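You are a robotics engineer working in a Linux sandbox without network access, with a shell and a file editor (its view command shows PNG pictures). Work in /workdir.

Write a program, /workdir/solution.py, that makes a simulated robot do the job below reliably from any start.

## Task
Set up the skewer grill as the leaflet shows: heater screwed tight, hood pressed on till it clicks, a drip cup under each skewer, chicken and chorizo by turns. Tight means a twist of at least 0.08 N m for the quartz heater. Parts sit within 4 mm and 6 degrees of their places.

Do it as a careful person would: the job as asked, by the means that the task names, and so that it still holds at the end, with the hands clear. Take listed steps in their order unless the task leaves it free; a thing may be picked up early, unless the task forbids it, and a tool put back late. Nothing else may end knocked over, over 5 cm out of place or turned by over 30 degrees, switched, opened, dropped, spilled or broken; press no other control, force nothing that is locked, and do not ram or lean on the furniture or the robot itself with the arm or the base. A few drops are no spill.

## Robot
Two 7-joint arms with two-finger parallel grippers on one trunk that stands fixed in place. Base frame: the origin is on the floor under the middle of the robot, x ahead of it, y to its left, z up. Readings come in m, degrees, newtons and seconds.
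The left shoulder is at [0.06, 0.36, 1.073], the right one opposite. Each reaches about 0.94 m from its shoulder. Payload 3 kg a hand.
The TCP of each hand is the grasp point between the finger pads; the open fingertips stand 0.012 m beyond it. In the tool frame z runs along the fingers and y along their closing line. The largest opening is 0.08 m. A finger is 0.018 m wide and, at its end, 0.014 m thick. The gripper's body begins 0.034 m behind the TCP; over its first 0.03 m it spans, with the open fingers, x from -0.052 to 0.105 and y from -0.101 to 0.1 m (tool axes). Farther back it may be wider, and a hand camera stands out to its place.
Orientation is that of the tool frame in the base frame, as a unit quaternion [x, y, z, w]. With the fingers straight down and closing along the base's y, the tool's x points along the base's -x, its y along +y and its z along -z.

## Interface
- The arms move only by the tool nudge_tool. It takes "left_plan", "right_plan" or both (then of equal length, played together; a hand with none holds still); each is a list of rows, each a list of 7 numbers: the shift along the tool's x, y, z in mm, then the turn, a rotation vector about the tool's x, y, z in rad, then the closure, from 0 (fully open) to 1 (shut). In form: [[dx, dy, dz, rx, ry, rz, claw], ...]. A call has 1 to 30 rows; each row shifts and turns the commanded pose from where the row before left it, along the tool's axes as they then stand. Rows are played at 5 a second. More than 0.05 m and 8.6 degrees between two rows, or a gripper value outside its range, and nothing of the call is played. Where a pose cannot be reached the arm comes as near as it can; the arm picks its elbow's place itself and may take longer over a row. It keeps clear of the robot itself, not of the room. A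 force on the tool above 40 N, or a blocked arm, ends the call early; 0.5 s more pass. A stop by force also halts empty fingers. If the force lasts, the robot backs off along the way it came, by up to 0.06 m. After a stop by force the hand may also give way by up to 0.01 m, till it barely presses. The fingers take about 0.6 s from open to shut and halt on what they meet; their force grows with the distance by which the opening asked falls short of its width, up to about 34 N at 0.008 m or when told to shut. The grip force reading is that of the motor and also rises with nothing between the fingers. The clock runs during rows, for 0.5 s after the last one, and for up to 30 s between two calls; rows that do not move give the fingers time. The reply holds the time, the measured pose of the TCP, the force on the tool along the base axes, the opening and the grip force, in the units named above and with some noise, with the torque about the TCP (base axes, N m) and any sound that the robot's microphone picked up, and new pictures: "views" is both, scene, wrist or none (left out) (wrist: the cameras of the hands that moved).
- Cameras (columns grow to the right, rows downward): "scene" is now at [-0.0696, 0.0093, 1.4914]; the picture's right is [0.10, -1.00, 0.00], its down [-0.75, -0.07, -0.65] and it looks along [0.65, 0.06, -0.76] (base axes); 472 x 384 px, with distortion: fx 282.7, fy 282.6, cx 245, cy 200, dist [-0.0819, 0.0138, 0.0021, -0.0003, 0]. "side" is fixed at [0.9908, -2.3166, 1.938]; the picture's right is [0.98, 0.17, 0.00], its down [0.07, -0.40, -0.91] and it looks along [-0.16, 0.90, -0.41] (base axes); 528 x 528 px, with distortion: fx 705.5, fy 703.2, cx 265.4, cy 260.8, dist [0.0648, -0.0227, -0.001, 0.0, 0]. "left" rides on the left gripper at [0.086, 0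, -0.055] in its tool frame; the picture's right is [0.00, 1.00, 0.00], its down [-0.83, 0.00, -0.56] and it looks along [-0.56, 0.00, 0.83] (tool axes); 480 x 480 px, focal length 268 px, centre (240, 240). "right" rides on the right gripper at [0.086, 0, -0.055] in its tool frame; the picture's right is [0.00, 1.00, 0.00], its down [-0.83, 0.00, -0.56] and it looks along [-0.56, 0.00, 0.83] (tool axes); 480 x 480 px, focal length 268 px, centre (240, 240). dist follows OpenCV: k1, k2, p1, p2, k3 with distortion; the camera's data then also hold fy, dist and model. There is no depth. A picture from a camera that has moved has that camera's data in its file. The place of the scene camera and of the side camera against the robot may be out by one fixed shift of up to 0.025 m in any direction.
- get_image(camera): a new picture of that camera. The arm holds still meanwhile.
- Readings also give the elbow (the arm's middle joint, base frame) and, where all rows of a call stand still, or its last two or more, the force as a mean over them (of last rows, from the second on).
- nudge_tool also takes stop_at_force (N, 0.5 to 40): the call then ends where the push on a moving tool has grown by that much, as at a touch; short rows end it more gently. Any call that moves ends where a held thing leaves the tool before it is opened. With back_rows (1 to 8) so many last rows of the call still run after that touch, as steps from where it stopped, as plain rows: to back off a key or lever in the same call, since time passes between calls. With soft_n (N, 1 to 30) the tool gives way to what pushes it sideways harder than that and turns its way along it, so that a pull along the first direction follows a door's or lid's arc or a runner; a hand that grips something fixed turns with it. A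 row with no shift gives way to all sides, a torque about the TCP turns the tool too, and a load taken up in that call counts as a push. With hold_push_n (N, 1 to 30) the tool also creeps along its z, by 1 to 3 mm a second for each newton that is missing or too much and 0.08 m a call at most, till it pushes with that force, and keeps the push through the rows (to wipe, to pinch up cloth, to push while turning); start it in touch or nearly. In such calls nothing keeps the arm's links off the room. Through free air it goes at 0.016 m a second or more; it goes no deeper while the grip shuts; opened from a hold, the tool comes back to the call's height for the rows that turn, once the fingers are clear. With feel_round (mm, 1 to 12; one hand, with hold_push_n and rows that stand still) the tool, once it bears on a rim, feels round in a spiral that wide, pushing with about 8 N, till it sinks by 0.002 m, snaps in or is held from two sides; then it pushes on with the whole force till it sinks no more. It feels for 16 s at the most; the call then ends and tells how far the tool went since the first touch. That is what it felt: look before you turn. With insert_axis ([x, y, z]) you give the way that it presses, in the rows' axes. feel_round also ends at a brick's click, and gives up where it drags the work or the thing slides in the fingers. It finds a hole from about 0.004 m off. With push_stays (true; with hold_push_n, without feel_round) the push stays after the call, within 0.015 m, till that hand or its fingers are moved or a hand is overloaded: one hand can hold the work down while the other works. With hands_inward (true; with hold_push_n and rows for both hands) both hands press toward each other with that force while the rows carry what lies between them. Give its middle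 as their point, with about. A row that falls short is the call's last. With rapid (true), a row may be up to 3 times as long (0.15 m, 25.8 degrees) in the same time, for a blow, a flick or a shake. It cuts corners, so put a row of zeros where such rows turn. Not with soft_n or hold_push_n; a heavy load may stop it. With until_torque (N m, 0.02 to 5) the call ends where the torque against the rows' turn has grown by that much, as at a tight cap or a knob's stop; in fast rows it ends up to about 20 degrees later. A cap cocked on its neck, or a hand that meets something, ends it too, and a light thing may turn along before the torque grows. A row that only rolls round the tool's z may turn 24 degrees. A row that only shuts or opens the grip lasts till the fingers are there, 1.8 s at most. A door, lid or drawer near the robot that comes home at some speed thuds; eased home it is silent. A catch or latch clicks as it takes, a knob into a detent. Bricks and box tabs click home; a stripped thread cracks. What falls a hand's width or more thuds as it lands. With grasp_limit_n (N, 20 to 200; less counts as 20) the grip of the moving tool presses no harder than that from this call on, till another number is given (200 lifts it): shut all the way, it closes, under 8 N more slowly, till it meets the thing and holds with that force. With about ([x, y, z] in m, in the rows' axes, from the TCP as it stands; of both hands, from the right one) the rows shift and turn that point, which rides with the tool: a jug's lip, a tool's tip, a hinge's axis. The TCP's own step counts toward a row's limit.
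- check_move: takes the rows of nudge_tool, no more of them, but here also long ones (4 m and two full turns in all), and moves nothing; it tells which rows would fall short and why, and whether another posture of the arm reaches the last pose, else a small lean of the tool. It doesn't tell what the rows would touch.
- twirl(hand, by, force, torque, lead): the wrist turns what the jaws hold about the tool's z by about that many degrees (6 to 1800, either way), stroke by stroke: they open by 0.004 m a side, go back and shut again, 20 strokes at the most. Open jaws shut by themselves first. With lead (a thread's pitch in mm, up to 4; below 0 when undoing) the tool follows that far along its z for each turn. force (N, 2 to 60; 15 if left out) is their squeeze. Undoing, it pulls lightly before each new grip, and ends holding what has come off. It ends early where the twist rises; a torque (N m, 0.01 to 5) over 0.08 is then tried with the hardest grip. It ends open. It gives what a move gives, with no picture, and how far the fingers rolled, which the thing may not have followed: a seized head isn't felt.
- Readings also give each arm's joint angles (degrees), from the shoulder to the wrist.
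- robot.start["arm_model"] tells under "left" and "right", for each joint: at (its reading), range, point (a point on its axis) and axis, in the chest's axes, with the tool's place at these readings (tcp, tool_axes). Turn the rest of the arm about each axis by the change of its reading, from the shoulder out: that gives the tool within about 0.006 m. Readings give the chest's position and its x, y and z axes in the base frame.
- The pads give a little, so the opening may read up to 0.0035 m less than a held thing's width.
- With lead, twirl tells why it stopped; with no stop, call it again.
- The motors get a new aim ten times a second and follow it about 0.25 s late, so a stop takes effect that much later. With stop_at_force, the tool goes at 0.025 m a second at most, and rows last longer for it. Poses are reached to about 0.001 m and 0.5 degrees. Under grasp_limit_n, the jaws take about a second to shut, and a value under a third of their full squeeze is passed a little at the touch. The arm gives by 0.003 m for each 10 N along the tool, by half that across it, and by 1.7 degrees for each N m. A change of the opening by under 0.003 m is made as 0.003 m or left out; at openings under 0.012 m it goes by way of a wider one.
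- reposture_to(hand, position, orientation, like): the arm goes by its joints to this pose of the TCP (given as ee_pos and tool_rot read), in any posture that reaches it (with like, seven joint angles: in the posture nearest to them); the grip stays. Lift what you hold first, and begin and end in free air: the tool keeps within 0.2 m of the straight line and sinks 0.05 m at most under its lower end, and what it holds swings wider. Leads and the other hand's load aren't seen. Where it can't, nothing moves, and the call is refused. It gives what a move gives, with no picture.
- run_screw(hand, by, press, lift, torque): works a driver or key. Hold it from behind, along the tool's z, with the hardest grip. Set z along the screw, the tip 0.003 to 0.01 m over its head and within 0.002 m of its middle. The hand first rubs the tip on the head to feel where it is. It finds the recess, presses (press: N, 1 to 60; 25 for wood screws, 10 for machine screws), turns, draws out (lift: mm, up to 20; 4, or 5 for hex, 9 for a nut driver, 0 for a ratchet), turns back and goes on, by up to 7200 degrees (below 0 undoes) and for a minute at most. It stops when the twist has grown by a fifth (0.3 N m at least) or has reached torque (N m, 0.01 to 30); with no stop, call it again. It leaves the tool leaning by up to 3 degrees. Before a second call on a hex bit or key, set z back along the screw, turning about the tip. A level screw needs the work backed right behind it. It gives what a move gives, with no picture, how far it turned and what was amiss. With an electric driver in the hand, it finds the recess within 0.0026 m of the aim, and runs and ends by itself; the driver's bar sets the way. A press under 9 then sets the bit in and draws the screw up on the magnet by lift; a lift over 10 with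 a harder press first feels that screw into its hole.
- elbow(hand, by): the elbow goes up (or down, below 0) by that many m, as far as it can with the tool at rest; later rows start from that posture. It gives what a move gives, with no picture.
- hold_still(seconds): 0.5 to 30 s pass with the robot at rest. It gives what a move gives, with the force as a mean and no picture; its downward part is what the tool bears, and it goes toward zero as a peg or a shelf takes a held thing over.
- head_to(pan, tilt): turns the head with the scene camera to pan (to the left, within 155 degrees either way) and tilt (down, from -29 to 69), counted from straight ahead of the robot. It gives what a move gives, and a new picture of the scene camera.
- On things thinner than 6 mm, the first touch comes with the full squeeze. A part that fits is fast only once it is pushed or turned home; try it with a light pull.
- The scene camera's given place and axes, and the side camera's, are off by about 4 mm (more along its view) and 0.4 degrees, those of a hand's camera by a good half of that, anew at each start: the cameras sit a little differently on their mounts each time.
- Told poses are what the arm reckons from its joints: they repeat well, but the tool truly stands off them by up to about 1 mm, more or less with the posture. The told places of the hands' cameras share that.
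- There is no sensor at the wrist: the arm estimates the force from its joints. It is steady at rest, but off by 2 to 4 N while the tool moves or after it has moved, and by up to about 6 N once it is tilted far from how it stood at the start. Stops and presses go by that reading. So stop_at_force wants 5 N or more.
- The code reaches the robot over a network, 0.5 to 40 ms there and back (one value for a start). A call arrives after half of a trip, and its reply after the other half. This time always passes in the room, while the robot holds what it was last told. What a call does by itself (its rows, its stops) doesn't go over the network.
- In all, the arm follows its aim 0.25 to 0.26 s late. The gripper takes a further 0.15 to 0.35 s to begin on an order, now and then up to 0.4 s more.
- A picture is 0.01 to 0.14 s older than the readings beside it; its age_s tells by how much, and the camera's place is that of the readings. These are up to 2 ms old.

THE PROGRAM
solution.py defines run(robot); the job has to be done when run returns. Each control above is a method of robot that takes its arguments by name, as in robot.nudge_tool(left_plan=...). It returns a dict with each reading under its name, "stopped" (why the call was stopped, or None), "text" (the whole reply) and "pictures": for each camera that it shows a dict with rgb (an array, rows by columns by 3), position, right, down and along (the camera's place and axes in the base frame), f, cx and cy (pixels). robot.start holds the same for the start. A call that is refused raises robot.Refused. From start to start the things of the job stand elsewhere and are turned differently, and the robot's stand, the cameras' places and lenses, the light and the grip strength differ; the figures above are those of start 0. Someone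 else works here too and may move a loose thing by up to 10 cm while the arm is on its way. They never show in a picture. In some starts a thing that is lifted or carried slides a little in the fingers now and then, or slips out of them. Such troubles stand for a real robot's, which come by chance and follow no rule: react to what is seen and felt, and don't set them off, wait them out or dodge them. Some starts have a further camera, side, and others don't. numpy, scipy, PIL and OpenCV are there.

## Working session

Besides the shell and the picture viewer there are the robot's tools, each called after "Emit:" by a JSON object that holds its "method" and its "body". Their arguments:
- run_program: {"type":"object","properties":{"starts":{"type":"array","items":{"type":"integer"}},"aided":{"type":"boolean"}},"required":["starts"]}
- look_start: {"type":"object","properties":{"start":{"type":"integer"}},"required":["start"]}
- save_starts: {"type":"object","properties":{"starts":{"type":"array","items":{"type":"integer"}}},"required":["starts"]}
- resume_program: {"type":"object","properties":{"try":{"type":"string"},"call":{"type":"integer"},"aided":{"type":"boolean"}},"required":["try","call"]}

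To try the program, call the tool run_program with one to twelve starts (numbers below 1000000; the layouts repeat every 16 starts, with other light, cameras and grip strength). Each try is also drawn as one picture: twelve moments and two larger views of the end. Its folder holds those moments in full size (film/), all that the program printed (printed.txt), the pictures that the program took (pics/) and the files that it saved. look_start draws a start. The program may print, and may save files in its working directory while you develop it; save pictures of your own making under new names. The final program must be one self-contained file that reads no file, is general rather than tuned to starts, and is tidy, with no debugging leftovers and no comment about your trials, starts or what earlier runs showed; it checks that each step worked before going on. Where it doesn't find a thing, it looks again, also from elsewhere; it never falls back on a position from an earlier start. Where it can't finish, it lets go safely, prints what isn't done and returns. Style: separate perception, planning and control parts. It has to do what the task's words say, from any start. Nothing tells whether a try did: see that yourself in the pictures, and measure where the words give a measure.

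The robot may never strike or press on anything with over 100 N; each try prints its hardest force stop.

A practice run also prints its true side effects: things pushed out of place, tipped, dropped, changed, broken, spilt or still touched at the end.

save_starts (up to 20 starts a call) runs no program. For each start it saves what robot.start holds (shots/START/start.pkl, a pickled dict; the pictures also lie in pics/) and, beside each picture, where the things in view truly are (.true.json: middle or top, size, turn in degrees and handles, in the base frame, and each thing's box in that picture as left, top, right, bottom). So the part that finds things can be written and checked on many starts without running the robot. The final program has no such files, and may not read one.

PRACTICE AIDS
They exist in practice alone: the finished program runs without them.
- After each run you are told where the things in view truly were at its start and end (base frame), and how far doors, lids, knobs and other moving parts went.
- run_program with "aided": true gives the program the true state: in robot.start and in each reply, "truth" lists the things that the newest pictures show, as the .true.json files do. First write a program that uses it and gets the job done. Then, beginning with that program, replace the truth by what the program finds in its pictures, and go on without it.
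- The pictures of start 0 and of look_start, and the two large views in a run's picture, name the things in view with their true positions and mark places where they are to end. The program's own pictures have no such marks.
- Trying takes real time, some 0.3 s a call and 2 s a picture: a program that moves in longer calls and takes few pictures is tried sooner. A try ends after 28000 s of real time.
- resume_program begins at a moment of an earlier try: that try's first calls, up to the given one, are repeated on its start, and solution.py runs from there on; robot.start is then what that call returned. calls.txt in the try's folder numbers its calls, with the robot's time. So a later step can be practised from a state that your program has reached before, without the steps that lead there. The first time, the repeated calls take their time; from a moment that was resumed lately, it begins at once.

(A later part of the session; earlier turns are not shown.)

```bash
cd /workdir && cat src/b_see.py src/b_find.py
```

```text
# ======================================================================================
# Perception: the edges that a shape must show are matched with the edges in the pictures
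# ======================================================================================

FAINT_EDGE = 0.035   # change of log colour per pixel at which an edge counts half
EDGE_VARIANCE = 2.5  # of one edge point in square pixels, allowing for errors that neighbours share


def ramp(values, zero, one):
    return np.clip((values - zero) / (one - zero), 0, 1).astype(np.float32)


def spread_out(counts):
    """For groups of these sizes: the group of each member, and its place in it from 0 to 1."""
    group = np.repeat(np.arange(len(counts)), counts)
    return group, (np.arange(len(group)) - (np.cumsum(counts) - counts)[group] + 0.5) / counts[group]


class Surface:
    """The conical bands that some lathes consist of. Points and eyes are in the frame of the part."""

    def __init__(self, lathes):
        corners = [np.array(lathe.corners, float) * MM for lathe in lathes]
        self.start = np.vstack(corners)
        self.run = np.vstack([np.roll(c, -1, axis=0) - c for c in corners])
        self.normal = unit(self.run)[:, ::-1] * [1, -1]
        self.normal_before = unit(np.vstack([c - np.roll(c, 1, axis=0) for c in corners]))[:, ::-1] * [1, -1]
        owners = [lathe for lathe in lathes for _ in lathe.corners]
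        self.at = np.array([lathe.at for lathe in owners]) * MM
        self.slack = np.array([lathe.slack for lathe in owners]) * MM
        self.paint = np.array([lathe.paint for lathe in owners])
        self.sharp = np.array([not lathe.rounded for lathe in owners])

    def points(self, band, share, angle):
        radius, height = (self.start[band] + share[:, None] * self.run[band]).T
        return np.c_[self.at[band] + radius[:, None] * np.c_[np.cos(angle), np.sin(angle)], height]

    def hides(self, points, eye):
        """Which of the points have this surface between them and the eye."""
        rays = eye - points
        rise = np.where(np.abs(rays[:, 2:]) < 1e-5, 1e-5, rays[:, 2:])
        first, more = (self.start[:, 1] - points[:, 2:]) / rise, self.run[:, 1] / rise
        x, y = (points[:, [i]] - self.at[:, i] + first * rays[:, [i]] for i in (0, 1))
        dx, dy = more * rays[:, [0]], more * rays[:, [1]]
        a = dx ** 2 + dy ** 2 - self.run[:, 0] ** 2 + 1e-18
        b = x * dx + y * dy - self.start[:, 0] * self.run[:, 0]
        square = b ** 2 - a * (x ** 2 + y ** 2 - self.start[:, 0] ** 2)
        hidden = np.zeros(square.shape, bool)
        for sign in (-1, 1):
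            share = (sign * np.sqrt(np.abs(square)) - b) / a
            way = first + share * more
            hidden |= (square > 0) & (np.abs(share - 0.5) <= 0.5) & (way < 1) & (way > 0.7 * MM / norm(rays)[:, None])
        return hidden.any(axis=1)

    def edges(self, eye, spacing):
        """Points, tangents and slack along the rims and outlines that are seen from the eye."""
        aside = eye[:2] - self.at
        reach, bearing = np.maximum(norm(aside), 1e-6), np.arctan2(aside[:, 1], aside[:, 0])

        radius = self.start[:, 0]
        band, share = spread_out(np.minimum(2 * np.pi * radius / spacing, 150).astype(int) * (self.paint != ""))
        to_eye = np.c_[reach[band] * np.cos(2 * np.pi * share), np.full(len(band), eye[2])] - self.start[band]
        faces = [np.sum(normal[band] * to_eye, axis=1) > 0 for normal in (self.normal, self.normal_before)]
        seen = np.where(self.sharp[band], faces[0] | faces[1], faces[0] ^ faces[1])
        angle = (bearing[band] + 2 * np.pi * share)[seen]
        bands = [band[seen]]
        points = [self.points(band[seen], 0 * angle, angle)]
        tangents = [np.c_[-np.sin(angle), np.cos(angle), 0 * angle]]

        outward = np.maximum(self.normal[:, 0], 1e-9)
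        cosine = (radius - self.normal[:, 1] * (eye[2] - self.start[:, 1]) / outward) / reach
        length = norm(self.run) * reach / np.hypot(reach, eye[2] - self.start[:, 1])
        grazed = (np.abs(cosine) < 1) & (outward > 0.01) & (self.paint != "")
        band, share = spread_out(np.round(length / spacing).astype(int) * grazed)
        for sign in (-1, 1):
            angle = bearing[band] + sign * np.arccos(cosine[band])
            bands.append(band)
            points.append(self.points(band, share, angle))
            tangents.append(unit(self.points(band, share + 0.01, angle) - points[-1]))

        points, tangents = np.vstack(points), np.vstack(tangents)
        seen = ~self.hides(points, eye)
        return points[seen], tangents[seen], self.slack[np.concatenate(bands)][seen]

    def patches(self, eye, spacing):
        """Points on the faces that look toward the eye, with their paints."""
        area = 2 * np.pi * (self.start[:, 0] + self.run[:, 0] / 2) * norm(self.run)
        band, share = spread_out(np.minimum(area / spacing ** 2, 80).round().astype(int) * (self.paint != ""))
        angle = 2.39996 * np.arange(len(band))
        points = self.points(band, share, angle)
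        normals = self.normal[band][:, [0, 0, 1]] * np.c_[np.cos(angle), np.sin(angle), np.ones(len(band))]
        seen = np.flatnonzero(np.sum(normals * unit(eye - points), axis=1) > 0.25)
        seen = seen[~self.hides(points[seen], eye)]
        return points[seen], self.paint[band[seen]]


@lru_cache(maxsize=None)
def surface_of(kind):
    return Surface(kind.shape)


@lru_cache(maxsize=None)
def hull_of(kind):
    return Surface([ring("", (0, bottom), (radius, bottom), (radius, top), (0, top), at=(x, y))
                    for x, y, radius, bottom, top in kind.hull])


class View:
    """A picture of a hand camera, with maps of its edges and colours."""

    def __init__(self, picture, tool, opening, mount, blockers=()):
        axes = np.array([picture["right"], picture["down"], picture["along"]], float).T
        self.pose = Pose(np.array(picture["position"], float), Rotation.from_matrix(axes).as_matrix()) @ mount
        self.focal, self.centre = picture["f"], np.array([picture["cx"], picture["cy"]]) - 0.5
        self.tool, self.blockers = tool, blockers
        self.rgb = cv2.GaussianBlur(np.asarray(picture["rgb"], np.float32), (0, 0), 0.7)
        self.open = self.beside_hand(opening)
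        shade = np.log(self.rgb + 15)
        self.slopes = [cv2.Scharr(shade, -1, *order, scale=1 / 32) for order in ((1, 0), (0, 1))]

    def beside_hand(self, opening):
        """1 where the picture shows the room, 0 where it shows the gripper."""
        half = opening / 2 / MM
        finger = (((0, 10), (14, 10), (0, -5), (15, -5)), ((10, -6), (15, -3), (19, -34), (38, -26), (40, -36)))
        blocks = [[(x, side * (half + y), z) for x in (-9, 9) for y, z in block] for block in finger for side in (-1, 1)]
        blocks.append(list(product((-16, 16), (-102, 102), (-37, -50))))
        mask = np.ones(self.rgb.shape[:2], np.uint8)
        for block in blocks:
            corners = self.project(self.tool.outward(np.array(block) * MM))
            cv2.fillConvexPoly(mask, cv2.convexHull(corners.round().astype(np.int32)), 0)
        return cv2.erode(mask, np.ones((7, 7)), borderValue=0)

    @cached_property
    def paints(self):
        """For each paint, how well each pixel fits it. The green table top sets the standard."""
        red, green, blue = np.log(self.rgb + 3).transpose(2, 0, 1)
        greenish = (green - red > 0.1) & (green - blue > 0.05)
        tint, light = (np.median(m[greenish]) if greenish.any() else usual
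                       for m, usual in ((green - red, 0.22), (green, 4.8)))
        plain = ramp(green - red, 0.7 * tint, 0.45 * tint)
        grey = ramp(red - blue, 0.6, 0.4)
        return {"plain": plain, "steel": np.maximum(plain * grey, 0.3),
                "white": plain * grey * ramp(red - light, -0.1, 0.15),
                "dusky": ramp(green - light, -0.1, -0.35) * ramp(red - green, 0.55, 0.35),
                "black": ramp(np.maximum(red, green) - light, -0.4, -0.7) * grey,
                "yellow": ramp(green - blue, 0.36, 0.48) * ramp(red - green, 0.0, 0.1) * ramp(red - green, 0.8, 0.65),
                "red": ramp(red - green, 0.55, 0.7)}

    @cached_property
    def paints_near(self):
        return {paint: cv2.dilate(cv2.blur(fit, (3, 3)), np.ones((7, 7))) for paint, fit in self.paints.items()}

    @cached_property
    def grain(self):
        """The direction of the edges near each pixel, as a complex number of the doubled angle."""
        slope = self.slopes[0] + 1j * self.slopes[1]
        grain = np.sum(slope ** 2, axis=2) / (np.sum(np.abs(slope) ** 2, axis=2) + (1.5 * FAINT_EDGE) ** 2)
        return cv2.GaussianBlur(grain.real, (0, 0), 1.0) + 1j * cv2.GaussianBlur(grain.imag, (0, 0), 1.0)

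    def pixels(self, points):
        """Where points of the camera frame lie in the picture."""
        return points[..., :2] / np.maximum(points[..., 2:], 1e-4) * self.focal + self.centre

    def project(self, points):
        return self.pixels(self.pose.inward(points))

    @staticmethod
    def read(image, pixels):
        return image[np.clip(pixels[..., 1] + 0.5, 0, image.shape[0] - 1).astype(np.intp),
                     np.clip(pixels[..., 0] + 0.5, 0, image.shape[1] - 1).astype(np.intp)]

    def shows(self, points, others):
        """Which points are in the picture and not behind a gripper or one of the other things."""
        seen = self.read(self.open, self.project(points)) > 0
        for thing in (*self.blockers, *others):
            local, eye = thing.pose.inward(points[seen]), thing.pose.inward(self.pose.p)
            seen[seen] = ~hull_of(thing.kind).hides(local + 3 * MM * unit(eye - local), eye)
        return seen

    def edges_along(self, pixels, normals, reach):
        """For each whole step along each normal: where the nearest edge is, and how clear it is."""
        steps = np.arange(-reach, reach + 1)
        places = (pixels[:, None] + steps[:, None] * normals[:, None]).astype(np.float32)
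        dx, dy = (cv2.remap(slope, places, None, cv2.INTER_LINEAR) for slope in self.slopes)
        nx, ny = normals.T.astype(np.float32)[:, :, None, None]
        across, along = norm(dx * nx + dy * ny), norm(dy * nx - dx * ny)
        clarity = (across ** 2 - 4 * along ** 2) / (across ** 2 + FAINT_EDGE ** 2) * self.read(self.open, places)
        before, after = np.roll(across, 1, axis=1), np.roll(across, -1, axis=1)
        peaks = (across > before) & (across >= after) & (clarity > 0.15)
        peaks[:, [0, -1]], clarity[:, [0, -1]] = True, 0
        exact = steps + np.clip((after - before) / np.maximum(4 * across - 2 * (before + after), 1e-6), -0.5, 0.5)
        nearest = tuple(ndimage.distance_transform_edt(~peaks, (1000, 1), return_distances=False, return_indices=True))
        return exact[nearest], clarity[nearest]


class EdgeProblem:
    """The edges near the outline of a part, and how that outline shifts with some parameters."""

    def __init__(self, views, kind, poses_for, at, spread, others):
        nudged = [poses_for(at + 0.01 * step) for step in np.eye(len(at))]
        outlines, shifts, leeway = [], [], []
        for i, (view, pose) in enumerate(zip(views, poses_for(at))):
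            eye = pose.inverse().p
            pixel_size = norm(eye - kind.length / 2 * MM * UP) / view.focal
            edges = surface_of(kind).edges(eye, 2.5 * pixel_size)
            seen = view.shows(view.pose.outward(pose.outward(edges[0])), others)
            points, tangents, slack = (values[seen] for values in edges)
            pixels = view.pixels(pose.outward(points))
            normals = unit(view.pixels(pose.outward(points + 1e-4 * tangents)) - pixels)[:, ::-1] * [1, -1]
            shifts.append([np.sum((view.pixels(poses[i].outward(points)) - pixels) * normals, axis=1) / 0.01
                           for poses in nudged])
            leeway.append(np.hypot(1, 1.5 * slack / pixel_size))
            outlines.append((view, pixels, normals))
        self.at, self.shifts, self.leeway = at, np.hstack(shifts), np.concatenate(leeway)
        self.count = len(self.leeway)
        if self.count:
            self.reach = int(min(5 + 3 * spread * norm(self.shifts.T).max(), 90))
            found = [view.edges_along(pixels, normals, self.reach) for view, pixels, normals in outlines if len(pixels)]
            self.places, self.clarity = (np.vstack(tables) for tables in zip(*found))

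    def agreement(self, guesses, blur):
        """For each guess and outline point: the gap to the nearest edge, and the weight of that edge."""
        shifts = (guesses - self.at) @ self.shifts
        cells = np.arange(self.count), np.clip(shifts + self.reach + 0.5, 0, 2 * self.reach).astype(np.intp)
        gaps = self.places[cells] - shifts
        return gaps, self.clarity[cells] * np.exp(-0.5 * (gaps / (blur * self.leeway)) ** 2) / self.leeway

    def best(self, guesses, blur, count):
        merit = self.agreement(guesses, blur)[1].sum(axis=1) - np.sum(guesses ** 2, axis=1)
        return guesses[np.argsort(-merit)[:count]]

    def improved(self, guesses, blur):
        gaps, weights = self.agreement(guesses, blur)
        pulls = weights[:, None, :] * self.shifts / (EDGE_VARIANCE * self.leeway ** 2)
        stiffness = pulls @ self.shifts.T + np.eye(len(self.at))
        return guesses + np.linalg.solve(stiffness, pulls @ gaps[:, :, None] - guesses[:, :, None])[:, :, 0]


def match(views, kind, poses_for, size, others=()):
    """The parameters at which a shape fits the views best, and the share of its edges that are then found.

    poses_for gives the pose of the part in each camera's frame for parameters of about -2 to 2.
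    """
    random = np.random.default_rng(0)
    best = np.zeros(size)
    for spread, tries in ((1.0, min(8 ** size, 2400)), (0.2, 100), (0.0, 0)):
        problem = EdgeProblem(views, kind, poses_for, best, spread, others)
        if problem.count < 25:
            return np.zeros(size), 0.0
        scatter = random.normal(size=(tries, size)) * random.uniform(0.3, 1.5, (tries, 1))
        guesses = np.vstack([best, best + spread * scatter])
        for blur, count in ((4, 120), (3, 120), (2, 60), (1.5, 30), (1, 15)) if tries else ():
            guesses = np.vstack([best, problem.improved(problem.best(guesses, blur, count), blur)])
        for count in (8, 8, 1, 1):
            guesses = problem.improved(problem.best(guesses, 0.8, count), 0.8)
        best = guesses[0]
    return best, problem.agreement(guesses, 1.0)[1].sum() / np.sum(1 / problem.leeway)


def slides(distance, *directions):
    return [np.r_[distance * np.asarray(direction, float), 0, 0, 0] for direction in directions]


def swings(angle, *axes):
    return [np.r_[0, 0, 0, np.radians(angle) * np.asarray(axis, float)] for axis in axes]


def twisted(pose, twist, pivot):
    rotation = Rotation.from_rotvec(twist[3:]).as_matrix()
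    return Pose(pivot + rotation @ (pose.p - pivot) + twist[:3], rotation @ pose.R)
< truncated lines 273-275 >
...thing, freedom, others=(), pivot=None):
    """A thing moved within its freedom to where the views show it, and the share of its edges found."""
    pivot = thing.pose.p if pivot is None else pivot
    cameras = [view.pose.inverse() for view in views]

    def poses_for(amounts):
        pose = twisted(thing.pose, amounts @ freedom, pivot)
        return [camera @ pose for camera in cameras]

    best, support = match(views, thing.kind, poses_for, len(freedom), others)
    return Thing(thing.kind, twisted(thing.pose, best @ freedom, pivot)), support


def mount_error(views, base, others=()):
    """How a hand camera sits off its told place, from views of the base from several sides."""
    axes = np.eye(3)
    base_freedom = slides(2 * MM, *axes) + swings(1, UP)
    mount_freedom = slides(2 * MM, *axes[:2]) + slides(4 * MM, axes[2]) + swings(0.25, *axes)

    def unpack(amounts):
        return (twisted(base.pose, amounts[:4] @ base_freedom, base.pose.p),
                twisted(Pose(np.zeros(3)), amounts[4:] @ mount_freedom, np.zeros(3)))

    def poses_for(amounts):
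        pose, mount = unpack(amounts)
        return [(view.pose @ mount).inverse() @ pose for view in views]

    best, support = match(views, BASE, poses_for, 10, others)
    pose, mount = unpack(best)
    return mount, Thing(BASE, pose), support


SURE = 0.62   # the certainty from which a thing counts as seen


def paint_fit(views, thing, others):
    """How well the views show the chief paint of a thing, from 0 to 1, and the share of it that is in sight."""
    chief = thing.kind.marks[0][0]
    fits, in_sight = [], 0.0
    for view in views:
        points, paints = surface_of(thing.kind).patches(thing.pose.inward(view.pose.p), 4 * MM)
        points = thing.pose.outward(points[paints == chief] if chief in paints else points)
        seen = view.shows(points, others)
        in_sight = max(in_sight, seen.sum() / max(len(seen), 1))
        fits += list(view.read(view.paints[chief], view.project(points[seen])))
    return (np.mean(fits) if fits else 1.0), in_sight


def locate(views, thing, freedom, others, pivot=None):
    """A thing moved to where the views show it, and how certain it is that it is there."""
    found, support = refine(views, thing, freedom, others, thing.middle if pivot is None else pivot)
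    return found, support / thing.kind.clarity * ramp(paint_fit(views, found, others)[0], 0.1, 0.45)


def freedom_at_rest(thing):
    """The ways in which a thing that stands or lies somewhere may differ from the belief."""
    x, y = np.eye(3)[:2]
    if thing.kind is BASE:
        return slides(3 * MM, x, y) + slides(MM, UP) + swings(2, UP)
    if thing.lean < 8:
        return slides(3 * MM, x, y) + slides(MM, UP) + swings(2 if thing.kind in SKEWERS else 0.5, x, y)
    return slides(3 * MM, x, y) + slides(2 * MM, UP) + swings(300 / max(thing.kind.length, 50), *thing.pose.R.T[:2])


def track(views, thing, others):
    """The thing where the views show it near its believed place, or None."""
    found, certainty = locate(views, thing, freedom_at_rest(thing), others)
    return found if certainty >= SURE else None


def track_held(views, thing, tool, others):
    """The same for a part in the fingers, which may have slid or swung between the pads."""
    x, y, z = tool.R.T
    freedom = (slides(4 * MM, np.cross(y, thing.pose.z)) + slides(5 * MM, thing.pose.z) + slides(MM, y)
               + swings(4, y) + swings(1, x, z))
    found, certainty = None, SURE
    for slide in (0, -10, -20):
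        other, other_certainty = locate(views, thing.shifted(slide * MM * UP), freedom, others, tool.p)
        if other_certainty >= certainty:
            found, certainty = other, 1.04 * other_certainty
    return found


def vanished(view, thing, others):
    """Whether the place of a thing is in plain sight and shows nothing of its paint."""
    fit, in_sight = paint_fit([view], thing, others)
    return in_sight > 0.8 and fit < 0.05


def workspace_grid(step):
    """Places (x, y) ahead of the robot, a little farther than it can reach."""
    return np.stack(np.meshgrid(np.arange(0.4, 1.12, step), np.arange(-0.7, 0.7, step), indexing="ij"), axis=-1)


def shows_paint(views, paint, points):
    """Which points are seen at least twice, and mostly in this paint."""
    count, fit = 0, 0.0
    for view in views:
        pixels = view.project(points)
        seen = view.read(view.open, pixels)
        count, fit = count + seen, fit + seen * view.read(view.paints_near[paint], pixels)
    return (count >= min(2, len(views))) & (fit >= 0.6 * count)


def candidates(views, kind, places, floors, leans):
    """Feet and axes of the poses, resting on one of these heights, in which a kind shows its marks."""
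    (first_paint, *first), *rest = kind.marks
    anchors_at = {}
    feet, axes = [np.zeros((0, 3))], [np.zeros((0, 3))]
    for floor, lean in product(floors, leans):
        count = 1 + int(np.sin(np.radians(lean)) * max(kind.length, 40) / 2)
        turns = np.array([turn(UP, 360 * i / count) @ turn([0, 1, 0], lean) for i in range(count)])
        height = round(floor + (foot_height(kind, lean) + (turns[0] @ first)[2]) * MM, 3)
        if height not in anchors_at:
            anchors = np.c_[places, np.full(len(places), height)]
            anchors_at[height] = anchors[shows_paint(views, first_paint, anchors)]
        foot = (anchors_at[height][:, None] - turns @ first * MM).reshape(-1, 3)
        which = np.arange(len(foot)) % count
        for paint, *point in rest:
            keep = shows_paint(views, paint, foot + (turns @ point)[which] * MM)
            foot, which = foot[keep], which[keep]
        feet.append(foot)
        axes.append(turns[which, :, 2])
    return np.vstack(feet), np.vstack(axes)


@lru_cache(maxsize=None)
def sketch(kind, slope, distance, detail):
    """Edges and patches of the round part of a kind, for an eye in its x-z plane."""
    surface = Surface([lathe for lathe in kind.shape if not any(lathe.at)])
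    eye = kind.length / 2 * MM * UP + distance * np.array([np.cos(slope), 0, np.sin(slope)])
    spacing = (kind.length + 4 * max(radius for _, _, radius, *_ in kind.hull)) * MM / detail
    return (*surface.edges(eye, spacing)[:2], *surface.patches(eye, 1.5 * spacing))


def likeness(views, kind, feet, axes, detail):
    """A quick measure of how much the views look like a kind in each of many poses."""
    sums, counts = np.zeros((2, len(feet))), np.zeros((2, len(feet)))
    for view in views:
        to_eye = view.pose.p - feet - kind.length / 2 * MM * axes
        slope = np.arcsin(np.clip(np.sum(unit(to_eye) * axes, axis=1), -1, 1))
        aside = unit(np.cross(axes, to_eye))
        frames = (np.stack([np.cross(aside, axes), aside, axes], axis=1) @ view.pose.R).astype(np.float32)
        origins = view.pose.inward(feet)[:, None].astype(np.float32)
        inside = view.read(view.open, view.project(view.pose.p - to_eye)) > 0
        aspects = np.round(slope / 0.15) + 1j * np.round(np.log(norm(to_eye)) / 0.3)
        for aspect in np.unique(aspects[inside]):
            edges, tangents, patches, paints = sketch(kind, 0.15 * aspect.real, np.exp(0.3 * aspect.imag), detail)
            members = np.flatnonzero(inside & (aspects == aspect))
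            for group in np.array_split(members, 1 + len(members) // 4000):
                on_edges, ahead, on_patches = (view.pixels(points @ frames[group] + origins[group])
                                               for points in (edges, edges + MM * tangents, patches))
                along = (unit(ahead - on_edges) @ [1, -1j]) ** 2
                fits = np.zeros(on_patches.shape[:2])
                for paint in set(paints):
                    fits[:, paints == paint] = view.read(view.paints[paint], on_patches[:, paints == paint])
                for row, pixels, values in ((0, on_edges, -(view.read(view.grain, on_edges) * along).real),
                                            (1, on_patches, fits)):
                    seen = view.read(view.open, pixels)
                    sums[row, group] += (seen * values).sum(axis=1) / max(seen.shape[1], 1)
                    counts[row, group] += seen.sum(axis=1) / max(seen.shape[1], 1)
    return [1.0, 0.3] @ (sums / (counts + 0.5))


def overlap(a, b):
    """Whether two things would stand in each other."""
    samples = np.array([a.point(a.kind.length * share) for share in (0.2, 0.35, 0.5, 0.65, 0.8)])
    x, y, z = b.pose.inward(samples).T / MM
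    return any(np.any((np.hypot(x - cx, y - cy) < radius + 2) & (z > bottom) & (z < top))
               for cx, cy, radius, bottom, top in b.kind.hull)


def find(views, kind, count, places, floors, leans, known):
    """Up to so many things of a kind, other than the known things, the most certain first."""
    feet, axes = candidates(views, kind, places, floors, leans)
    for detail, keep in ((14, 6000), (40, 1500)):
        order = np.argsort(-likeness(views, kind, feet, axes, detail))[:keep]
        feet, axes = feet[order], axes[order]
    tried, lever = [], max(kind.length, 60)
    while len(feet) and len(tried) < count + 4:
        guess = Thing(kind, Pose(feet[0], align(UP, axes[0])))
        apart = norm(feet - guess.pose.p) + norm(feet + lever * MM * axes - guess.point(lever)) > 0.035
        feet, axes = feet[apart], axes[apart]
        if not any(overlap(guess, other) for other in known):
            yaws = range(0, 60, 10) if kind is BASE else [0]
            starts = [Thing(kind, guess.pose @ Pose(np.zeros(3), turn(UP, yaw))) for yaw in yaws]
            freedom = freedom_at_rest(guess) + (slides(4 * MM, *np.eye(3)) if len(floors) > 1 else [])
            tried.append(max((locate(views, start, freedom, known) for start in starts), key=itemgetter(1)))
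    found = []
    for thing, certainty in sorted(tried, key=itemgetter(1), reverse=True):
        if certainty >= SURE and not any(overlap(thing, other) for other in (*known, *found)):
            found.append(thing)
    return found[:count]


def turned_base(base, yaw):
    """The base with its spindles counted from the one that lies nearest to this direction."""
    return Thing(BASE, Pose(base.pose.p, turn(UP, wrap(azimuth_of(base.pose.R[:, 0]), yaw, 60))))


def find_base(views, world):
    """The base at its believed place or wherever else the views show it, or None."""
    places = workspace_grid(0.008).reshape(-1, 2)
    if world.base is None:
        return next(iter(find(views, BASE, 1, places, np.arange(0.6, 0.9, 0.008), [0], [])), None)
    base = track(views, world.base, world.parts(world.base))
    for moved in [] if base else find(views, BASE, 1, places, [world.table], [0], []):
        base = turned_base(moved, azimuth_of(world.base.pose.R[:, 0]))
    return base


def with_label_in_front(views, base, others):
    """The base turned so that the dark label on its red wall looks along its -y, as in the leaflet."""
    def darkness(turned):
        normals = np.array([heading(angle) for angle in range(-105, -74, 3)] * 3)
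        points = turned.pose.outward((114 * normals + np.repeat([17, 22, 27], 11)[:, None] * UP) * MM)
        dark = []
        for view in views:
            facing = np.sum(normals @ turned.pose.R.T * unit(view.pose.p - points), axis=1) > 0.25
            dark += list(1 - view.read(view.paints["red"], view.project(points[facing & view.shows(points, others)])))
        return np.sum(dark) / (len(dark) + 10)

    return max((turned_base(base, yaw) for yaw in range(-90, 270, 60)), key=darkness)


def chart_table(views, world):
    """Notes the bare spots and the edges of the table top, and sets posts where it ends at something unknown."""
    places = workspace_grid(0.01)
    shape = places.shape[:2]
    points = np.c_[places.reshape(-1, 2), np.full(places[..., 0].size, world.table)]
    seen, bare = np.zeros((2, len(points)), bool)
    for view in views:
        shown = view.shows(points, world.parts())
        seen |= shown
        bare |= shown & (view.read(view.paints_near["plain"], view.project(points)) < 0.5)
    for socket in world.sockets:
        seen &= norm(points - socket.pose.p) > 0.07
    unknown = ndimage.binary_opening((seen & ~bare).reshape(shape), np.ones((5, 5)))
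    away = unit(points * [1, 1, 0])
    before = np.indices(shape).reshape(2, -1) - 2 * away[:, :2].T
    border = unknown.ravel() & ndimage.map_coordinates(bare.reshape(shape), before, order=0)
    world.posts = []
    for point, direction in zip((points + 0.012 * away)[border], away[border]):
        if all(norm(post.pose.p - point) > 0.02 for post in world.posts):
            world.posts.append(Thing(POST, Pose(point, align(UP, unit(UP + 0.35 * direction)))))
    roomy = ndimage.binary_erosion(bare.reshape(shape), np.ones((9, 9)))
    world.bare = list(points.reshape(*shape, 3)[::3, ::3][roomy[::3, ::3]])
    top = points[ndimage.binary_dilation(roomy, np.ones((9, 9))).ravel() | (norm(points - world.base.pose.p) < 0.12)]
    world.edges = ConvexHull(top[:, :2]).equations


def searches(world, kind):
    """Places, floors and leans to try: a part standing, fallen on the table, or fallen on something."""
    places, coarse = (workspace_grid(step).reshape(-1, 2) for step in (0.004, 0.006))
    yield places, [world.table + (RACK_FLOOR * MM if kind in SKEWERS else 0)], [0, 180] if kind is CUP else [0]
    yield places, [world.table], kind.rests
    if world.lost_at is not None:
        near = coarse[norm(coarse - world.lost_at[:2]) < 0.15 + kind.length * MM]
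        yield near, world.table + np.array([0, 12, PLATE_TOP, PLATE_TOP + 14]) * MM, range(0, 181, 12)


def take_stock(views, world, depth):
    """Brings the world up to date, with so many kinds of search. True if every part is accounted for."""
    believed, world.loose = world.loose, []
    while believed:
        seen = track(views, believed.pop(), world.parts() + believed)
        if seen and not any(overlap(seen, other) for other in world.loose):
            world.add(seen)
    for slot in SLOTS if world.lost_at is not None else ():
        if slot not in world.filled and world.missing(slot.kind) > 0:
            seen = track(views, world.seat(slot), world.parts())
            if seen:
                world.add(seen)
    for level, kind in product(range(depth), PARTS):
        for search in list(searches(world, kind))[level:level + 1] if world.missing(kind) > 0 else ():
            for seen in find(views, kind, world.missing(kind), *search, world.parts()):
                world.add(seen)
    for thing in world.loose:
        foot = np.r_[thing.point(15)[:2], world.table]
        in_rack = thing.kind in SKEWERS and thing.lean < 8 and thing.pose.p[2] < world.table + 2 * RACK_FLOOR * MM
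        if in_rack:
            world.sockets = [socket for socket in world.sockets if norm(socket.pose.p - foot) > 0.02]
            world.sockets.append(Thing(RACK_SOCKET, Pose(foot)))
    chart_table(views, world)
    return all(world.missing(kind) <= 0 for kind in PARTS)
```

```bash
cd /workdir && cat src/c_plan.py
```

```text
# ======================================================================================
# Planning
# ======================================================================================

UPPER_ARM, FOREARM, WRIST_BACK, WRIST_ASIDE = 0.3266, 0.3928, 0.207, 0.088
APPROACH = 0.07          # length of the last, straight way to a grip
HEADROOM = 0.03          # room under a part before it is lowered, in case it has slid in the fingers
FINGER_GAP = 6 * MM      # room on each side of a part when the fingers come and go
LEAST_CLEARANCE = 5 * MM
GOOD_CLEARANCE = 22 * MM
EASY_REACH = 0.66        # level distance from a shoulder up to which the hand can turn freely
AWKWARD = 8.0            # the cost from which a transfer is only taken if there is no better one
PULL = 0.04              # how far the base is drawn nearer when a hand cannot get behind it
FAR = 0.12               # distance from which a thing is not in the way


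def arm_posture(side, pose):
    """Stretch from shoulder to wrist, wrist bend, forearm twist and wrist roll, elbow up."""
    to_flange = pose.p - WRIST_BACK * pose.z - SHOULDER[side]
    ahead = unit(to_flange * [1, 1, 0])
    across = np.cross(UP, ahead)
    guide = unit(ahead - 0.3 * UP)
    aside = unit(guide - (guide @ pose.z) * pose.z)
    to_wrist = to_flange - WRIST_ASIDE * aside
    stretch = norm(to_wrist)
    cosine = (stretch ** 2 + FOREARM ** 2 - UPPER_ARM ** 2) / (2 * stretch * FOREARM)
    dip = np.arccos(min(cosine, 1.0)) - np.arcsin(to_wrist[2] / stretch) + np.radians(12.1)
    forearm = np.cos(dip) * ahead - np.sin(dip) * UP
    bend = np.degrees(np.arctan2(forearm @ aside, forearm @ pose.z))
    twist = np.degrees(np.arcsin(np.clip(across @ pose.z, -1, 1)))
    roll = wrap(SIDES[side] * azimuth_of([-aside @ pose.R[:, 0], -aside @ pose.R[:, 1]]), -45)
    return SHOULDER[side] + to_wrist, forearm, stretch, bend, twist, roll


def strain(side, pose):
    """How awkward a tool pose is for the arm; infinite where it cannot be taken."""
    _, _, stretch, bend, twist, roll = arm_posture(side, pose)
    if not (0.3 < stretch < 0.7175 and bend > -27 and abs(twist) < 50 and -190 < roll < 100):
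        return np.inf
    return ((max(stretch - 0.685, 0) / 0.02) ** 2 + (twist / 35) ** 2 + (roll / 150) ** 2
            + (max(abs(roll + 45) - 120, 0) / 20) ** 2)


def box_points(x, y, z, spacing):
    """Points on the faces of a box, given in mm."""
    axes = [np.linspace(a, b, int(np.ceil(abs(b - a) / spacing)) + 1) for a, b in (x, y, z)]
    grid = np.array(list(product(*axes)))
    on_face = np.isin(grid[:, 0], x) | np.isin(grid[:, 1], y) | np.isin(grid[:, 2], z)
    return grid[on_face] * MM


def ring_points(radius, heights, count):
    return np.array([radius * heading(360 * i / count) + h * UP for h in heights for i in range(count)]) * MM


@lru_cache(maxsize=None)
def hand_points(opening):
    """Points on the gripper in the tool frame: those of the fingertips, and all others."""
    half = opening / 2 / MM
    tips = [box_points((-9, 9), (s * half, s * (half + 14.5)), (-7, 12), 10) for s in (-1, 1)]
    rest = [box_points((-10, 10), (s * (half + 15), s * (half + 27)), (-36, -20), 12) for s in (-1, 1)]
    rest += [box_points((-20, 20), (-102, 102), (-125, -34), 21),
             box_points((-53, -29), (-18, 18), (-80, -44), 18),
             box_points((76, 99), (-13, 13), (-80, -50), 16),
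             box_points((99, 112), (-13, 13), (-75, -62), 26),
             box_points((35, 75), (-5, 5), (-92, -76), 20),
             ring_points(45, range(-110, -200, -25), 14),
             box_points((25, 68), (25, 68), (-145, -115), 22)]
    return np.vstack(tips), np.vstack(rest)


@lru_cache(maxsize=None)
def part_points(kind):
    return np.vstack([np.zeros(3), *(ring_points(radius, np.linspace(bottom, top, int((top - bottom) / 15) + 2), 10)
                                     for _, _, radius, bottom, top in kind.hull)])


class Obstacles:
    """The table top and the hulls of some things."""

    def __init__(self, table, things):
        self.table = table
        self.cylinders = np.array([(*thing.pose.outward(np.array([x, y, (bottom + top) / 2]) * MM), *thing.pose.z,
                                    radius * MM, (top - bottom) / 2 * MM)
                                   for thing in things for x, y, radius, bottom, top in thing.kind.hull])

    @classmethod
    def of(cls, world, without=None, hands=()):
        return cls(world.table, [*world.parts(without), *world.sockets, *world.posts, *hands])

    @staticmethod
    def gaps(points, cylinders):
        middle, axis, (radius, half) = cylinders[:, :3], cylinders[:, 3:6], cylinders[:, 6:].T
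        along = points @ axis.T - np.sum(middle * axis, axis=1)
        square = np.sum(points ** 2, axis=1)[:, None] - 2 * points @ middle.T + np.sum(middle ** 2, axis=1)
        out, over = np.sqrt(np.maximum(square - along ** 2, 0)) - radius, np.abs(along) - half
        return np.where((out > 0) & (over > 0), np.sqrt(out ** 2 + over ** 2), np.maximum(out, over))

    def distance(self, points, table=True):
        """The least distance of these points from any obstacle, as far as it matters."""
        centre = points.mean(axis=0, keepdims=True)
        near = self.gaps(centre, self.cylinders)[0] < norm(points - centre).max() + FAR
        least = self.gaps(points, self.cylinders[near]).min(initial=FAR)
        return min(least, points[:, 2].min() - self.table) if table else least

    def clearance(self, side, pose, opening, load=None):
        """Room round the hand, wrist and load. Fingertips work close to things and need less."""
        tips, rest = hand_points(round(opening, 3))
        if load is not None:
            rest = np.vstack([rest, load.pose.outward(part_points(load.kind))])
        wrist, forearm, *_ = arm_posture(side, pose)
        across = unit(np.cross(UP, forearm))
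        links = np.array([wrist - back * forearm + out * across
                          for back in (0, 0.06, 0.12) for out in (-0.06, 0, 0.06)])
        return min(self.distance(pose.outward(rest)), 3 * self.distance(pose.outward(tips) + 4 * MM * UP),
                   self.distance(links) - 0.055)


@dataclass(frozen=True)
class Grip:
    """How the tool stands to a part: at which of its holds, tilted, short of its axis, and turned about it."""
    kind: Kind
    hold: int = 0
    tilt: float = 0.0
    short: float = 0.0
    azimuth: float = 0.0

    @property
    def width(self):
        return self.kind.holds[self.hold][1] * MM

    @property
    def opening(self):
        return self.width + 2 * FINGER_GAP

    def tool_pose(self, thing, table):
        upright = align(UP, thing.pose.z)
        pose = Pose(thing.point(self.kind.holds[self.hold][0]) - self.short * upright @ heading(self.azimuth),
                    upright @ tool_axes(self.azimuth, self.tilt))
        lowest = pose.outward(hand_points(round(self.opening, 3))[0])[:, 2].min()
        return pose.raised(max(table + 2.5 * MM - lowest, 0.0))

    def reaches(self, thing, tool):
        """Whether the pads cover enough of the part's axis; the table may keep them off it."""
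        heights = np.clip(self.kind.holds[self.hold][0] + np.arange(-10, 11), 1, self.kind.length - 1)
        x, _, z = tool.inward(thing.pose.p + np.outer(np.unique(heights) * MM, thing.pose.z)).T / MM
        return np.sum((np.abs(x) < 8) & (z < 10)) >= 4


@dataclass(frozen=True)
class Transfer:
    """One hand takes a part with one grip and sets it down with another turn of the same grip."""
    cost: float
    side: str
    thing: Thing
    target: Thing
    take: Grip
    put: Grip
    early: float = 0.0   # height over its target at which the part is let go
    slot: Slot = None    # the slot that the target belongs to, if it is on the grill


def rise_of(thing, obstacles):
    """How far a part has to go straight up to come free of what it stands in or on."""
    points = thing.pose.outward(part_points(thing.kind))
    rises = np.arange(0.015, 0.2, 0.01)
    return next((rise for rise in rises if obstacles.distance(points + rise * UP) > 8 * MM), rises[-1])


def way_cost(side, poses, opening, obstacles):
    """The cost of a few tool poses that a hand has to pass through."""
    cost = 0.0
    for pose in poses:
        cost = max(cost, strain(side, pose))
        if cost == np.inf:
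            return cost
    room = GOOD_CLEARANCE
    for pose in poses:
        room = min(room, obstacles.clearance(side, pose, opening))
        if room < LEAST_CLEARANCE:
            return np.inf
    return cost + ((GOOD_CLEARANCE - room) / (7 * MM)) ** 2


def best_grip(side, thing, grip, obstacles, rise):
    """The cheapest turn of a grip about a part that is to rise, or come down, by so much."""
    best = (np.inf, None)
    upright = align(UP, thing.pose.z)
    for azimuth in range(0, 360, 6):
        if (upright @ tool_axes(azimuth, grip.tilt))[2, 2] > -0.5:
            continue
        grip = replace(grip, azimuth=azimuth)
        pose = grip.tool_pose(thing, obstacles.table)
        if strain(side, pose) < best[0] and grip.reaches(thing, pose):
            way = [pose, pose.raised(rise / 2), pose.raised(rise), pose.backed(APPROACH)]
            cost = way_cost(side, way, grip.opening, obstacles) + (pose.R[2, 1] / 0.2) ** 2
            if cost < best[0]:
                best = (cost, grip)
    return best


def best_put(side, target, grip, obstacles, rise):
    """Cost, grip and height of release. A cup on its spindle may slide down the last bit."""
    on_spindle = target.kind is CUP and target.lean < 1 and target.pose.p[2] > obstacles.table + 0.03
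    best = (np.inf, None, 0.0)
    for early in (0.0, 0.008, 0.016, 0.022) if on_spindle else (0.0,):
        if best[0] > 100 * early:
            cost, put = best_grip(side, target.shifted(early * UP), grip, obstacles, rise - early)
            if cost + 100 * early < best[0]:
                best = (cost + 100 * early, put, early)
    return best


def usual_grips(kind):
    """The grips with which a part can be put on, each with its cost."""
    return [(0.1 * rank + (short / 3) ** 2, Grip(kind, tilt=tilt, short=np.copysign(short, tilt) * MM))
            for short in (0, 4, 8) if short < kind.holds[0][1] / 3 for rank, tilt in enumerate(kind.tilts)]


def all_grips(kind):
    return [(0.0, Grip(kind, hold, tilt)) for hold in range(len(kind.holds)) for tilt in range(-180, 180, 6)]


def overreach(points):
    """By how much places lie farther out than an arm reaches with ease."""
    return np.maximum(np.min([norm((points - at)[..., :2]) for at in SHOULDER.values()], axis=0) - EASY_REACH, 0)


class Planner:
    """Chooses transfers in the world as it is believed to be now."""

    def __init__(self, world):
        self.world = world
        self.room_for, self.best_take = lru_cache(None)(self.room_for), lru_cache(None)(self.best_take)

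    def room_for(self, thing, without):
        """The obstacles round a part, and how far it rises or comes down among them."""
        obstacles = Obstacles.of(self.world, without)
        return obstacles, rise_of(thing, obstacles) + HEADROOM

    def best_take(self, side, thing, grip):
        return best_grip(side, thing, grip, *self.room_for(thing, thing))

    def transfer(self, things, target, grips):
        """The best way to bring one of these parts to the target in one go, or None."""
        best, least = None, np.inf
        at_target = self.room_for(target, things[0] if len(things) == 1 else None)
        put_with = lru_cache(None)(lambda side, grip: best_put(side, target, grip, *at_target))
        for (grip_cost, grip), side in product(grips, SIDES):
            put_cost = 0.0
            for thing in things:
                if grip_cost + put_cost >= least:
                    break
                take_cost, take = self.best_take(side, thing, grip)
                if grip_cost + take_cost < least:
                    put_cost, put, early = put_with(side, grip)
                    if grip_cost + take_cost + put_cost < least:
                        least = grip_cost + take_cost + put_cost
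                        best = Transfer(least, side, thing, target, take, put, early)
        return best

    def spots(self, room, cost):
        """A few bare spots of the table with so much room round them, the cheapest first."""
        obstacles, chosen = Obstacles.of(self.world), []
        for spot in sorted(self.world.bare, key=cost):
            if all(norm(spot - other) > 0.07 for other in chosen) and obstacles.distance(spot[None], False) > room:
                chosen.append(spot)
        return chosen[:5]

    def stand_up(self, thing):
        """A transfer that sets a fallen part upright, or tilts it so far that it falls upright, or None."""
        kind = thing.kind
        if kind in SKEWERS:
            targets = [Thing(kind, socket.pose.raised(RACK_FLOOR * MM)) for socket in self.world.sockets]
            targets = [target for target in targets if not any(overlap(target, t) for t in self.world.loose)]
            choices = [targets]
        else:
            spots = self.spots(0.06, lambda spot: self.inconvenience(spot, thing))[:3]
            choices = [[resting(kind, spot, lean, azimuth) for azimuth in range(0, 360, 45 if lean else 360)]
                       for lean in (0, *kind.rights) for spot in spots]
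        return self.first_easy(thing, choices)

    def lay_nearer(self, thing):
        """A transfer that lays a fallen part down so that it can be stood up afterward, or None."""
        kind = thing.kind
        for spot in self.spots(kind.length * MM / 2 + 0.02, lambda spot: self.inconvenience(spot, thing))[:3]:
            targets = [resting(kind, spot, kind.rests[0], azimuth) for azimuth in range(0, 360, 45)]
            transfers = [self.transfer([thing], target, all_grips(kind)) for target in targets]
            for transfer in sorted(filter(None, transfers), key=attrgetter("cost")):
                if self.stand_up(transfer.target):
                    return transfer
        return None

    def inconvenience(self, spot, thing):
        return norm(spot - thing.middle) + 4 * overreach(spot) + 4 * max(0.15 - self.world.inland(spot), 0)

    def first_easy(self, thing, choices):
        """The best transfer to a target of the first choice, or of later ones as long as it is awkward."""
        best = None
        for targets in choices:
            transfers = [best, *(self.transfer([thing], target, all_grips(thing.kind)) for target in targets)]
            best = min(filter(None, transfers), key=attrgetter("cost"), default=None)
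            if best and best.cost < AWKWARD:
                break
        return best

    def change_hands(self, things, seat):
        """A transfer to a spot between the arms from which a part can go on to its seat, or None."""
        grips = usual_grips(seat.kind)
        for spot in self.spots(0.06, lambda spot: max(norm(spot - at) for at in SHOULDER.values())):
            parked = Thing(seat.kind, Pose(spot))
            transfer = self.transfer([parked], seat, grips) and self.transfer(things, parked, grips)
            if transfer:
                return transfer
        return None

    def toward(self, slot):
        """The next transfer toward filling a slot, or None. Parts that have fallen are cleared first."""
        seat, spare = self.world.seat(slot), self.world.spare(slot.kind)
        fallen = [thing for thing in spare if thing.lean > 8 or thing.pose.p[2] > self.world.table + 0.025]
        standing = [thing for thing in spare if thing not in fallen]
        for things in filter(None, [*([thing] for thing in fallen), standing]):
            transfer = self.transfer(things, seat, usual_grips(slot.kind))
            if transfer:
                return replace(transfer, slot=slot)
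            if things is standing and slot.kind not in SKEWERS:
                transfer = self.change_hands(things, seat)
            elif things is not standing:
                transfer = self.stand_up(*things) or self.lay_nearer(*things)
            if transfer:
                return transfer
        return None

    def hold(self, thing, tilts):
        """The side and the grip with which a thing on the grill is best held where it is, or None."""
        world = self.world
        obstacles = Obstacles(world.table, [other for other in world.parts() + world.posts if not other.sits_at(thing)])
        options = [(*best_grip(side, thing, Grip(thing.kind, tilt=tilt), obstacles, 0.0), side)
                   for side, tilt in product(SIDES, tilts)]
        _, grip, side = min(options, key=itemgetter(0))
        return grip and (side, grip)

    def can_serve(self, slot, most):
        """Whether a hand gets to a slot at less than this cost."""
        seat = self.world.seat(slot)
        return any(cost + best_put(side, seat, grip, *self.room_for(seat, None))[0] < most
                   for (cost, grip), side in product(usual_grips(slot.kind), SIDES) if cost < most)

    def pull(self):
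        """A spindle by which the base can be drawn a little nearer, and the shift, or None."""
        base = self.world.base
        others = Obstacles(0.0, [*self.world.loose, *self.world.sockets, *self.world.posts])
        rim = base.pose.outward(ring_points(BASE.hull[0][2], (5, 30), 72))
        for spindle in sorted(SPINDLES, key=lambda spindle: norm(base.pose.outward(spindle * MM)[:2]))[:2]:
            shift = PULL * unit(base.pose.R @ spindle)
            if self.world.inland(rim + shift).min() > 0 and others.distance(rim + shift) > LEAST_CLEARANCE:
                return Thing(SPINDLE, Pose(base.pose.outward((spindle + PLATE_TOP * UP) * MM))), shift
        return None


def carrying_pose(tool, held, target):
    """The tool pose at which a part, held as it is now, stands at its target."""
    rotation = align(held.pose.z, target.pose.z)
    return Pose(target.pose.p + rotation @ (tool.p - held.pose.p), rotation @ tool.R)


def view_pose(target, distance, azimuth, tilt):
    """The tool pose from which the hand camera looks at a point."""
    axes = tool_axes(azimuth, tilt)
    return Pose(target - axes @ (CAMERA_ALONG * distance + CAMERA_PLACE), axes)


def lookouts(side, farther=False):
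    """Tool poses at shoulder height from which one hand sees its half of the table. The last is the outermost."""
    spots = (((0.76, 0.14, 15, 10), (0.70, 0.16, -70, 10), (0.76, 0.36, -15, 10)) if farther else
             ((0.60, 0.10, 15, 12), (0.66, 0.22, -35, 5), (0.62, 0.34, -10, 10)))
    return [Pose(np.array([x, SIDES[side] * y, SHOULDER[side][2]]), tool_axes(SIDES[side] * azimuth, tilt))
            for x, y, azimuth, tilt in spots]


def close_views(side, base):
    """Tool poses from which one hand sees the base from several sides."""
    return [view_pose(base.point(50), distance, SIDES[side] * azimuth, tilt)
            for distance, azimuth, tilt in ((0.3, 10, 25), (0.22, -35, 30), (0.24, -90, 10), (0.24, -35, 0))]


def views_round(side, place):
    """Tool poses at shoulder height from which one hand looks at a place from three sides."""
    ahead = azimuth_of(place - SHOULDER[side])
    poses = [view_pose(place, 0.33, ahead + SIDES[side] * azimuth, -10) for azimuth in (45, -10, -75)]
    return [pose for pose in poses if strain(side, pose) < AWKWARD]


def plan_watch(world, side, busy=()):
    """Where an idle hand waits with its camera on the grill, out of the way of the other hand's poses."""
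    for distance, azimuth in ((0.27, 72), (0.33, 76), (0.39, 78), (0.45, 78)):
        towards = -SIDES[side] * azimuth
        pose = Pose(world.base.point(300) - distance * heading(towards), tool_axes(towards, 15))
        hand = Obstacles(0.0, [Thing(hand_kind(80), pose)])
        if strain(side, pose) < np.inf and all(hand.clearance(OTHER[side], at, 0.08) > 0.05 for at in busy):
            break
    return pose


TURN_SCALE = 0.25   # metres of a way that one radian of turning counts as


def to_state(side, pose):
    """A pose as six numbers: place, turn about the vertical as the wrist counts it, and swing."""
    swing = align(-UP, pose.z)
    middle = azimuth_of(pose.p - SHOULDER[side]) + SIDES[side] * arm_posture(side, pose)[-1]
    azimuth = wrap(azimuth_of(-(swing.T @ pose.R)[:, 0]), middle)
    swing = Rotation.from_matrix(swing).as_rotvec() @ turn(UP, azimuth)
    return np.r_[pose.p, TURN_SCALE * np.radians(azimuth), TURN_SCALE * swing[:2]]


def to_pose(state):
    swing = Rotation.from_rotvec(np.r_[state[4:] / TURN_SCALE, 0]).as_matrix()
    return Pose(state[:3], turn(UP, np.degrees(state[3] / TURN_SCALE)) @ swing @ FINGERS_DOWN)


def between(a, b, step):
    """States from a (left out) to b, at most one step apart."""
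    return np.linspace(a, b, int(norm(b - a) / step) + 2)[1:]


class Router:
    """Finds ways through free air for one hand. A load is carried low, within reach and off the table's edges."""

    def __init__(self, world, side, opening, other_hand, load=None):
        self.world, self.side, self.opening, self.load = world, side, opening, load
        self.obstacles = Obstacles.of(world, hands=[other_hand])
        self.ends, self.wanted, self.most_strain = [], GOOD_CLEARANCE, 0.0
        self.random = np.random.default_rng(0)

    def room(self, pose):
        return self.obstacles.clearance(self.side, pose, self.opening, self.load)

    def free(self, state):
        """Near the ends of the way a state needs little more room than they have."""
        pose = to_pose(state)
        needed = min(self.wanted, *(min(room - MM, LEAST_CLEARANCE) + 0.25 * norm((state - end)[[0, 1, 3]])
                                    for end, room in self.ends))
        reached = norm(state - self.ends[0][0]) < 0.08 or strain(self.side, pose) < self.most_strain
        return reached and self.room(pose) >= needed

    def clear(self, *corners):
        states = np.vstack([between(a, b, 0.015) for a, b in zip(corners, corners[1:])])
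        return all(map(self.free, self.random.permutation(states)))

    def route(self, start, end):
        """The states at the corners of a way from start to end, or None."""
        a, b = to_state(self.side, start), to_state(self.side, end)
        self.ends = [(a, self.room(start)), (b, self.room(end))]
        self.most_strain = max(strain(self.side, start), strain(self.side, end)) + 2
        for self.wanted in (GOOD_CLEARANCE, 12 * MM, 7 * MM):
            way = self.level_way(a, b) or self.explore(a, b)
            if way:
                return self.relax(way) if self.load else self.straighten(way)
        return None

    def level_way(self, a, b):
        """The lowest way that goes up, then level with a bulge to one side, then down."""
        aside = np.r_[unit(np.cross(UP, (b - a)[:3])), 0, 0, 0]
        for rise, bulge in product(np.arange(0, 0.31, 0.02), (0, 0.06, -0.06, 0.12, -0.12, 0.18, -0.18)):
            top_a, top_b = (np.r_[end[:2], max(a[2], b[2]) + rise, end[3:]] for end in (a, b))
            way = [a, top_a, *(top_a + share * (top_b - top_a) + bulge * aside for share in (0.35, 0.8)), top_b, b]
            if self.clear(*way):
                return way
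        return None

    def explore(self, a, b):
        """Grows a random tree from each end till they meet, and straightens the way found."""
        trees = [[[a]], [[b]]]
        low, high = np.minimum(a, b) - [0.2, 0.2, 0, 0.15, 0, 0], np.maximum(a, b) + [0.1, 0.2, 0.25, 0.15, 0, 0]
        for count in range(600):
            branch = self.grow(trees[count % 2], self.random.uniform(low, high))
            other = self.grow(trees[1 - count % 2], branch[-1])
            if np.allclose(branch[-1], other[-1]):
                way = branch + other[-2::-1]
                return self.straighten(way[::-1] if count % 2 else way)
        return None

    def grow(self, tree, aim):
        branch = tree[np.argmin(norm(np.array([branch[-1] for branch in tree]) - aim))]
        for state in between(branch[-1], aim, 0.029):
            if not self.clear(branch[-1], state):
                break
            branch = branch + [state]
            tree.append(branch)
        return branch

    def straighten(self, way):
        corners, at = [way[0]], 0
        while at < len(way) - 1:
            at = next((i for i in range(len(way) - 1, at, -1) if self.clear(way[at], way[i])), at + 1)
            corners.append(way[at])
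        return corners

    def risk(self, *corners):
        """The length of a way, counted more where it would be worse if the load fell."""
        total = 0.0
        for a, b in zip(corners, corners[1:]):
            ends = [to_pose(state).outward(self.load.pose.outward(part_points(self.load.kind))) for state in (a, b)]
            places = np.linspace(*(np.r_[points.mean(axis=0)[:2], points[:, 2].min()] for points in ends), 9)
            height = np.maximum(places[:, 2] - self.world.table, 0)
            exposure = 1 + 20 * overreach(places) + 6 * ramp(self.world.inland(places), 0.06 + height, 0)
            total += norm(b - a) * np.mean((0.015 + height) * exposure)
        return total

    def relax(self, way):
        """Shifts the corners of a way at random as long as that makes it less risky."""
        way = list(way)
        while len(way) < 6:
            longest = np.argmax(norm(np.diff(way, axis=0)))
            way.insert(longest + 1, (way[longest] + way[longest + 1]) / 2)
        for scale in np.geomspace(0.08, 0.01, 900):
            first, count = self.random.integers(1, len(way) - 1), self.random.integers(1, 3)
            piece = way[first - 1:first + count + 1]
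            shift = scale * self.random.normal(size=6) * (self.random.random(6) < [0.7, 0.7, 0.7, 0.3, 0, 0])
            moved = [piece[0], *(state + shift for state in piece[1:-1]), piece[-1]]
            if self.risk(*moved) < self.risk(*piece) and self.clear(*moved):
                way[first - 1:first + count + 1] = moved
        for at in range(len(way) - 2, 0, -1):
            before, corner, after = way[at - 1:at + 2]
            if self.risk(before, after) < 1.05 * self.risk(before, corner, after) and self.clear(before, after):
                del way[at]
        return way
```

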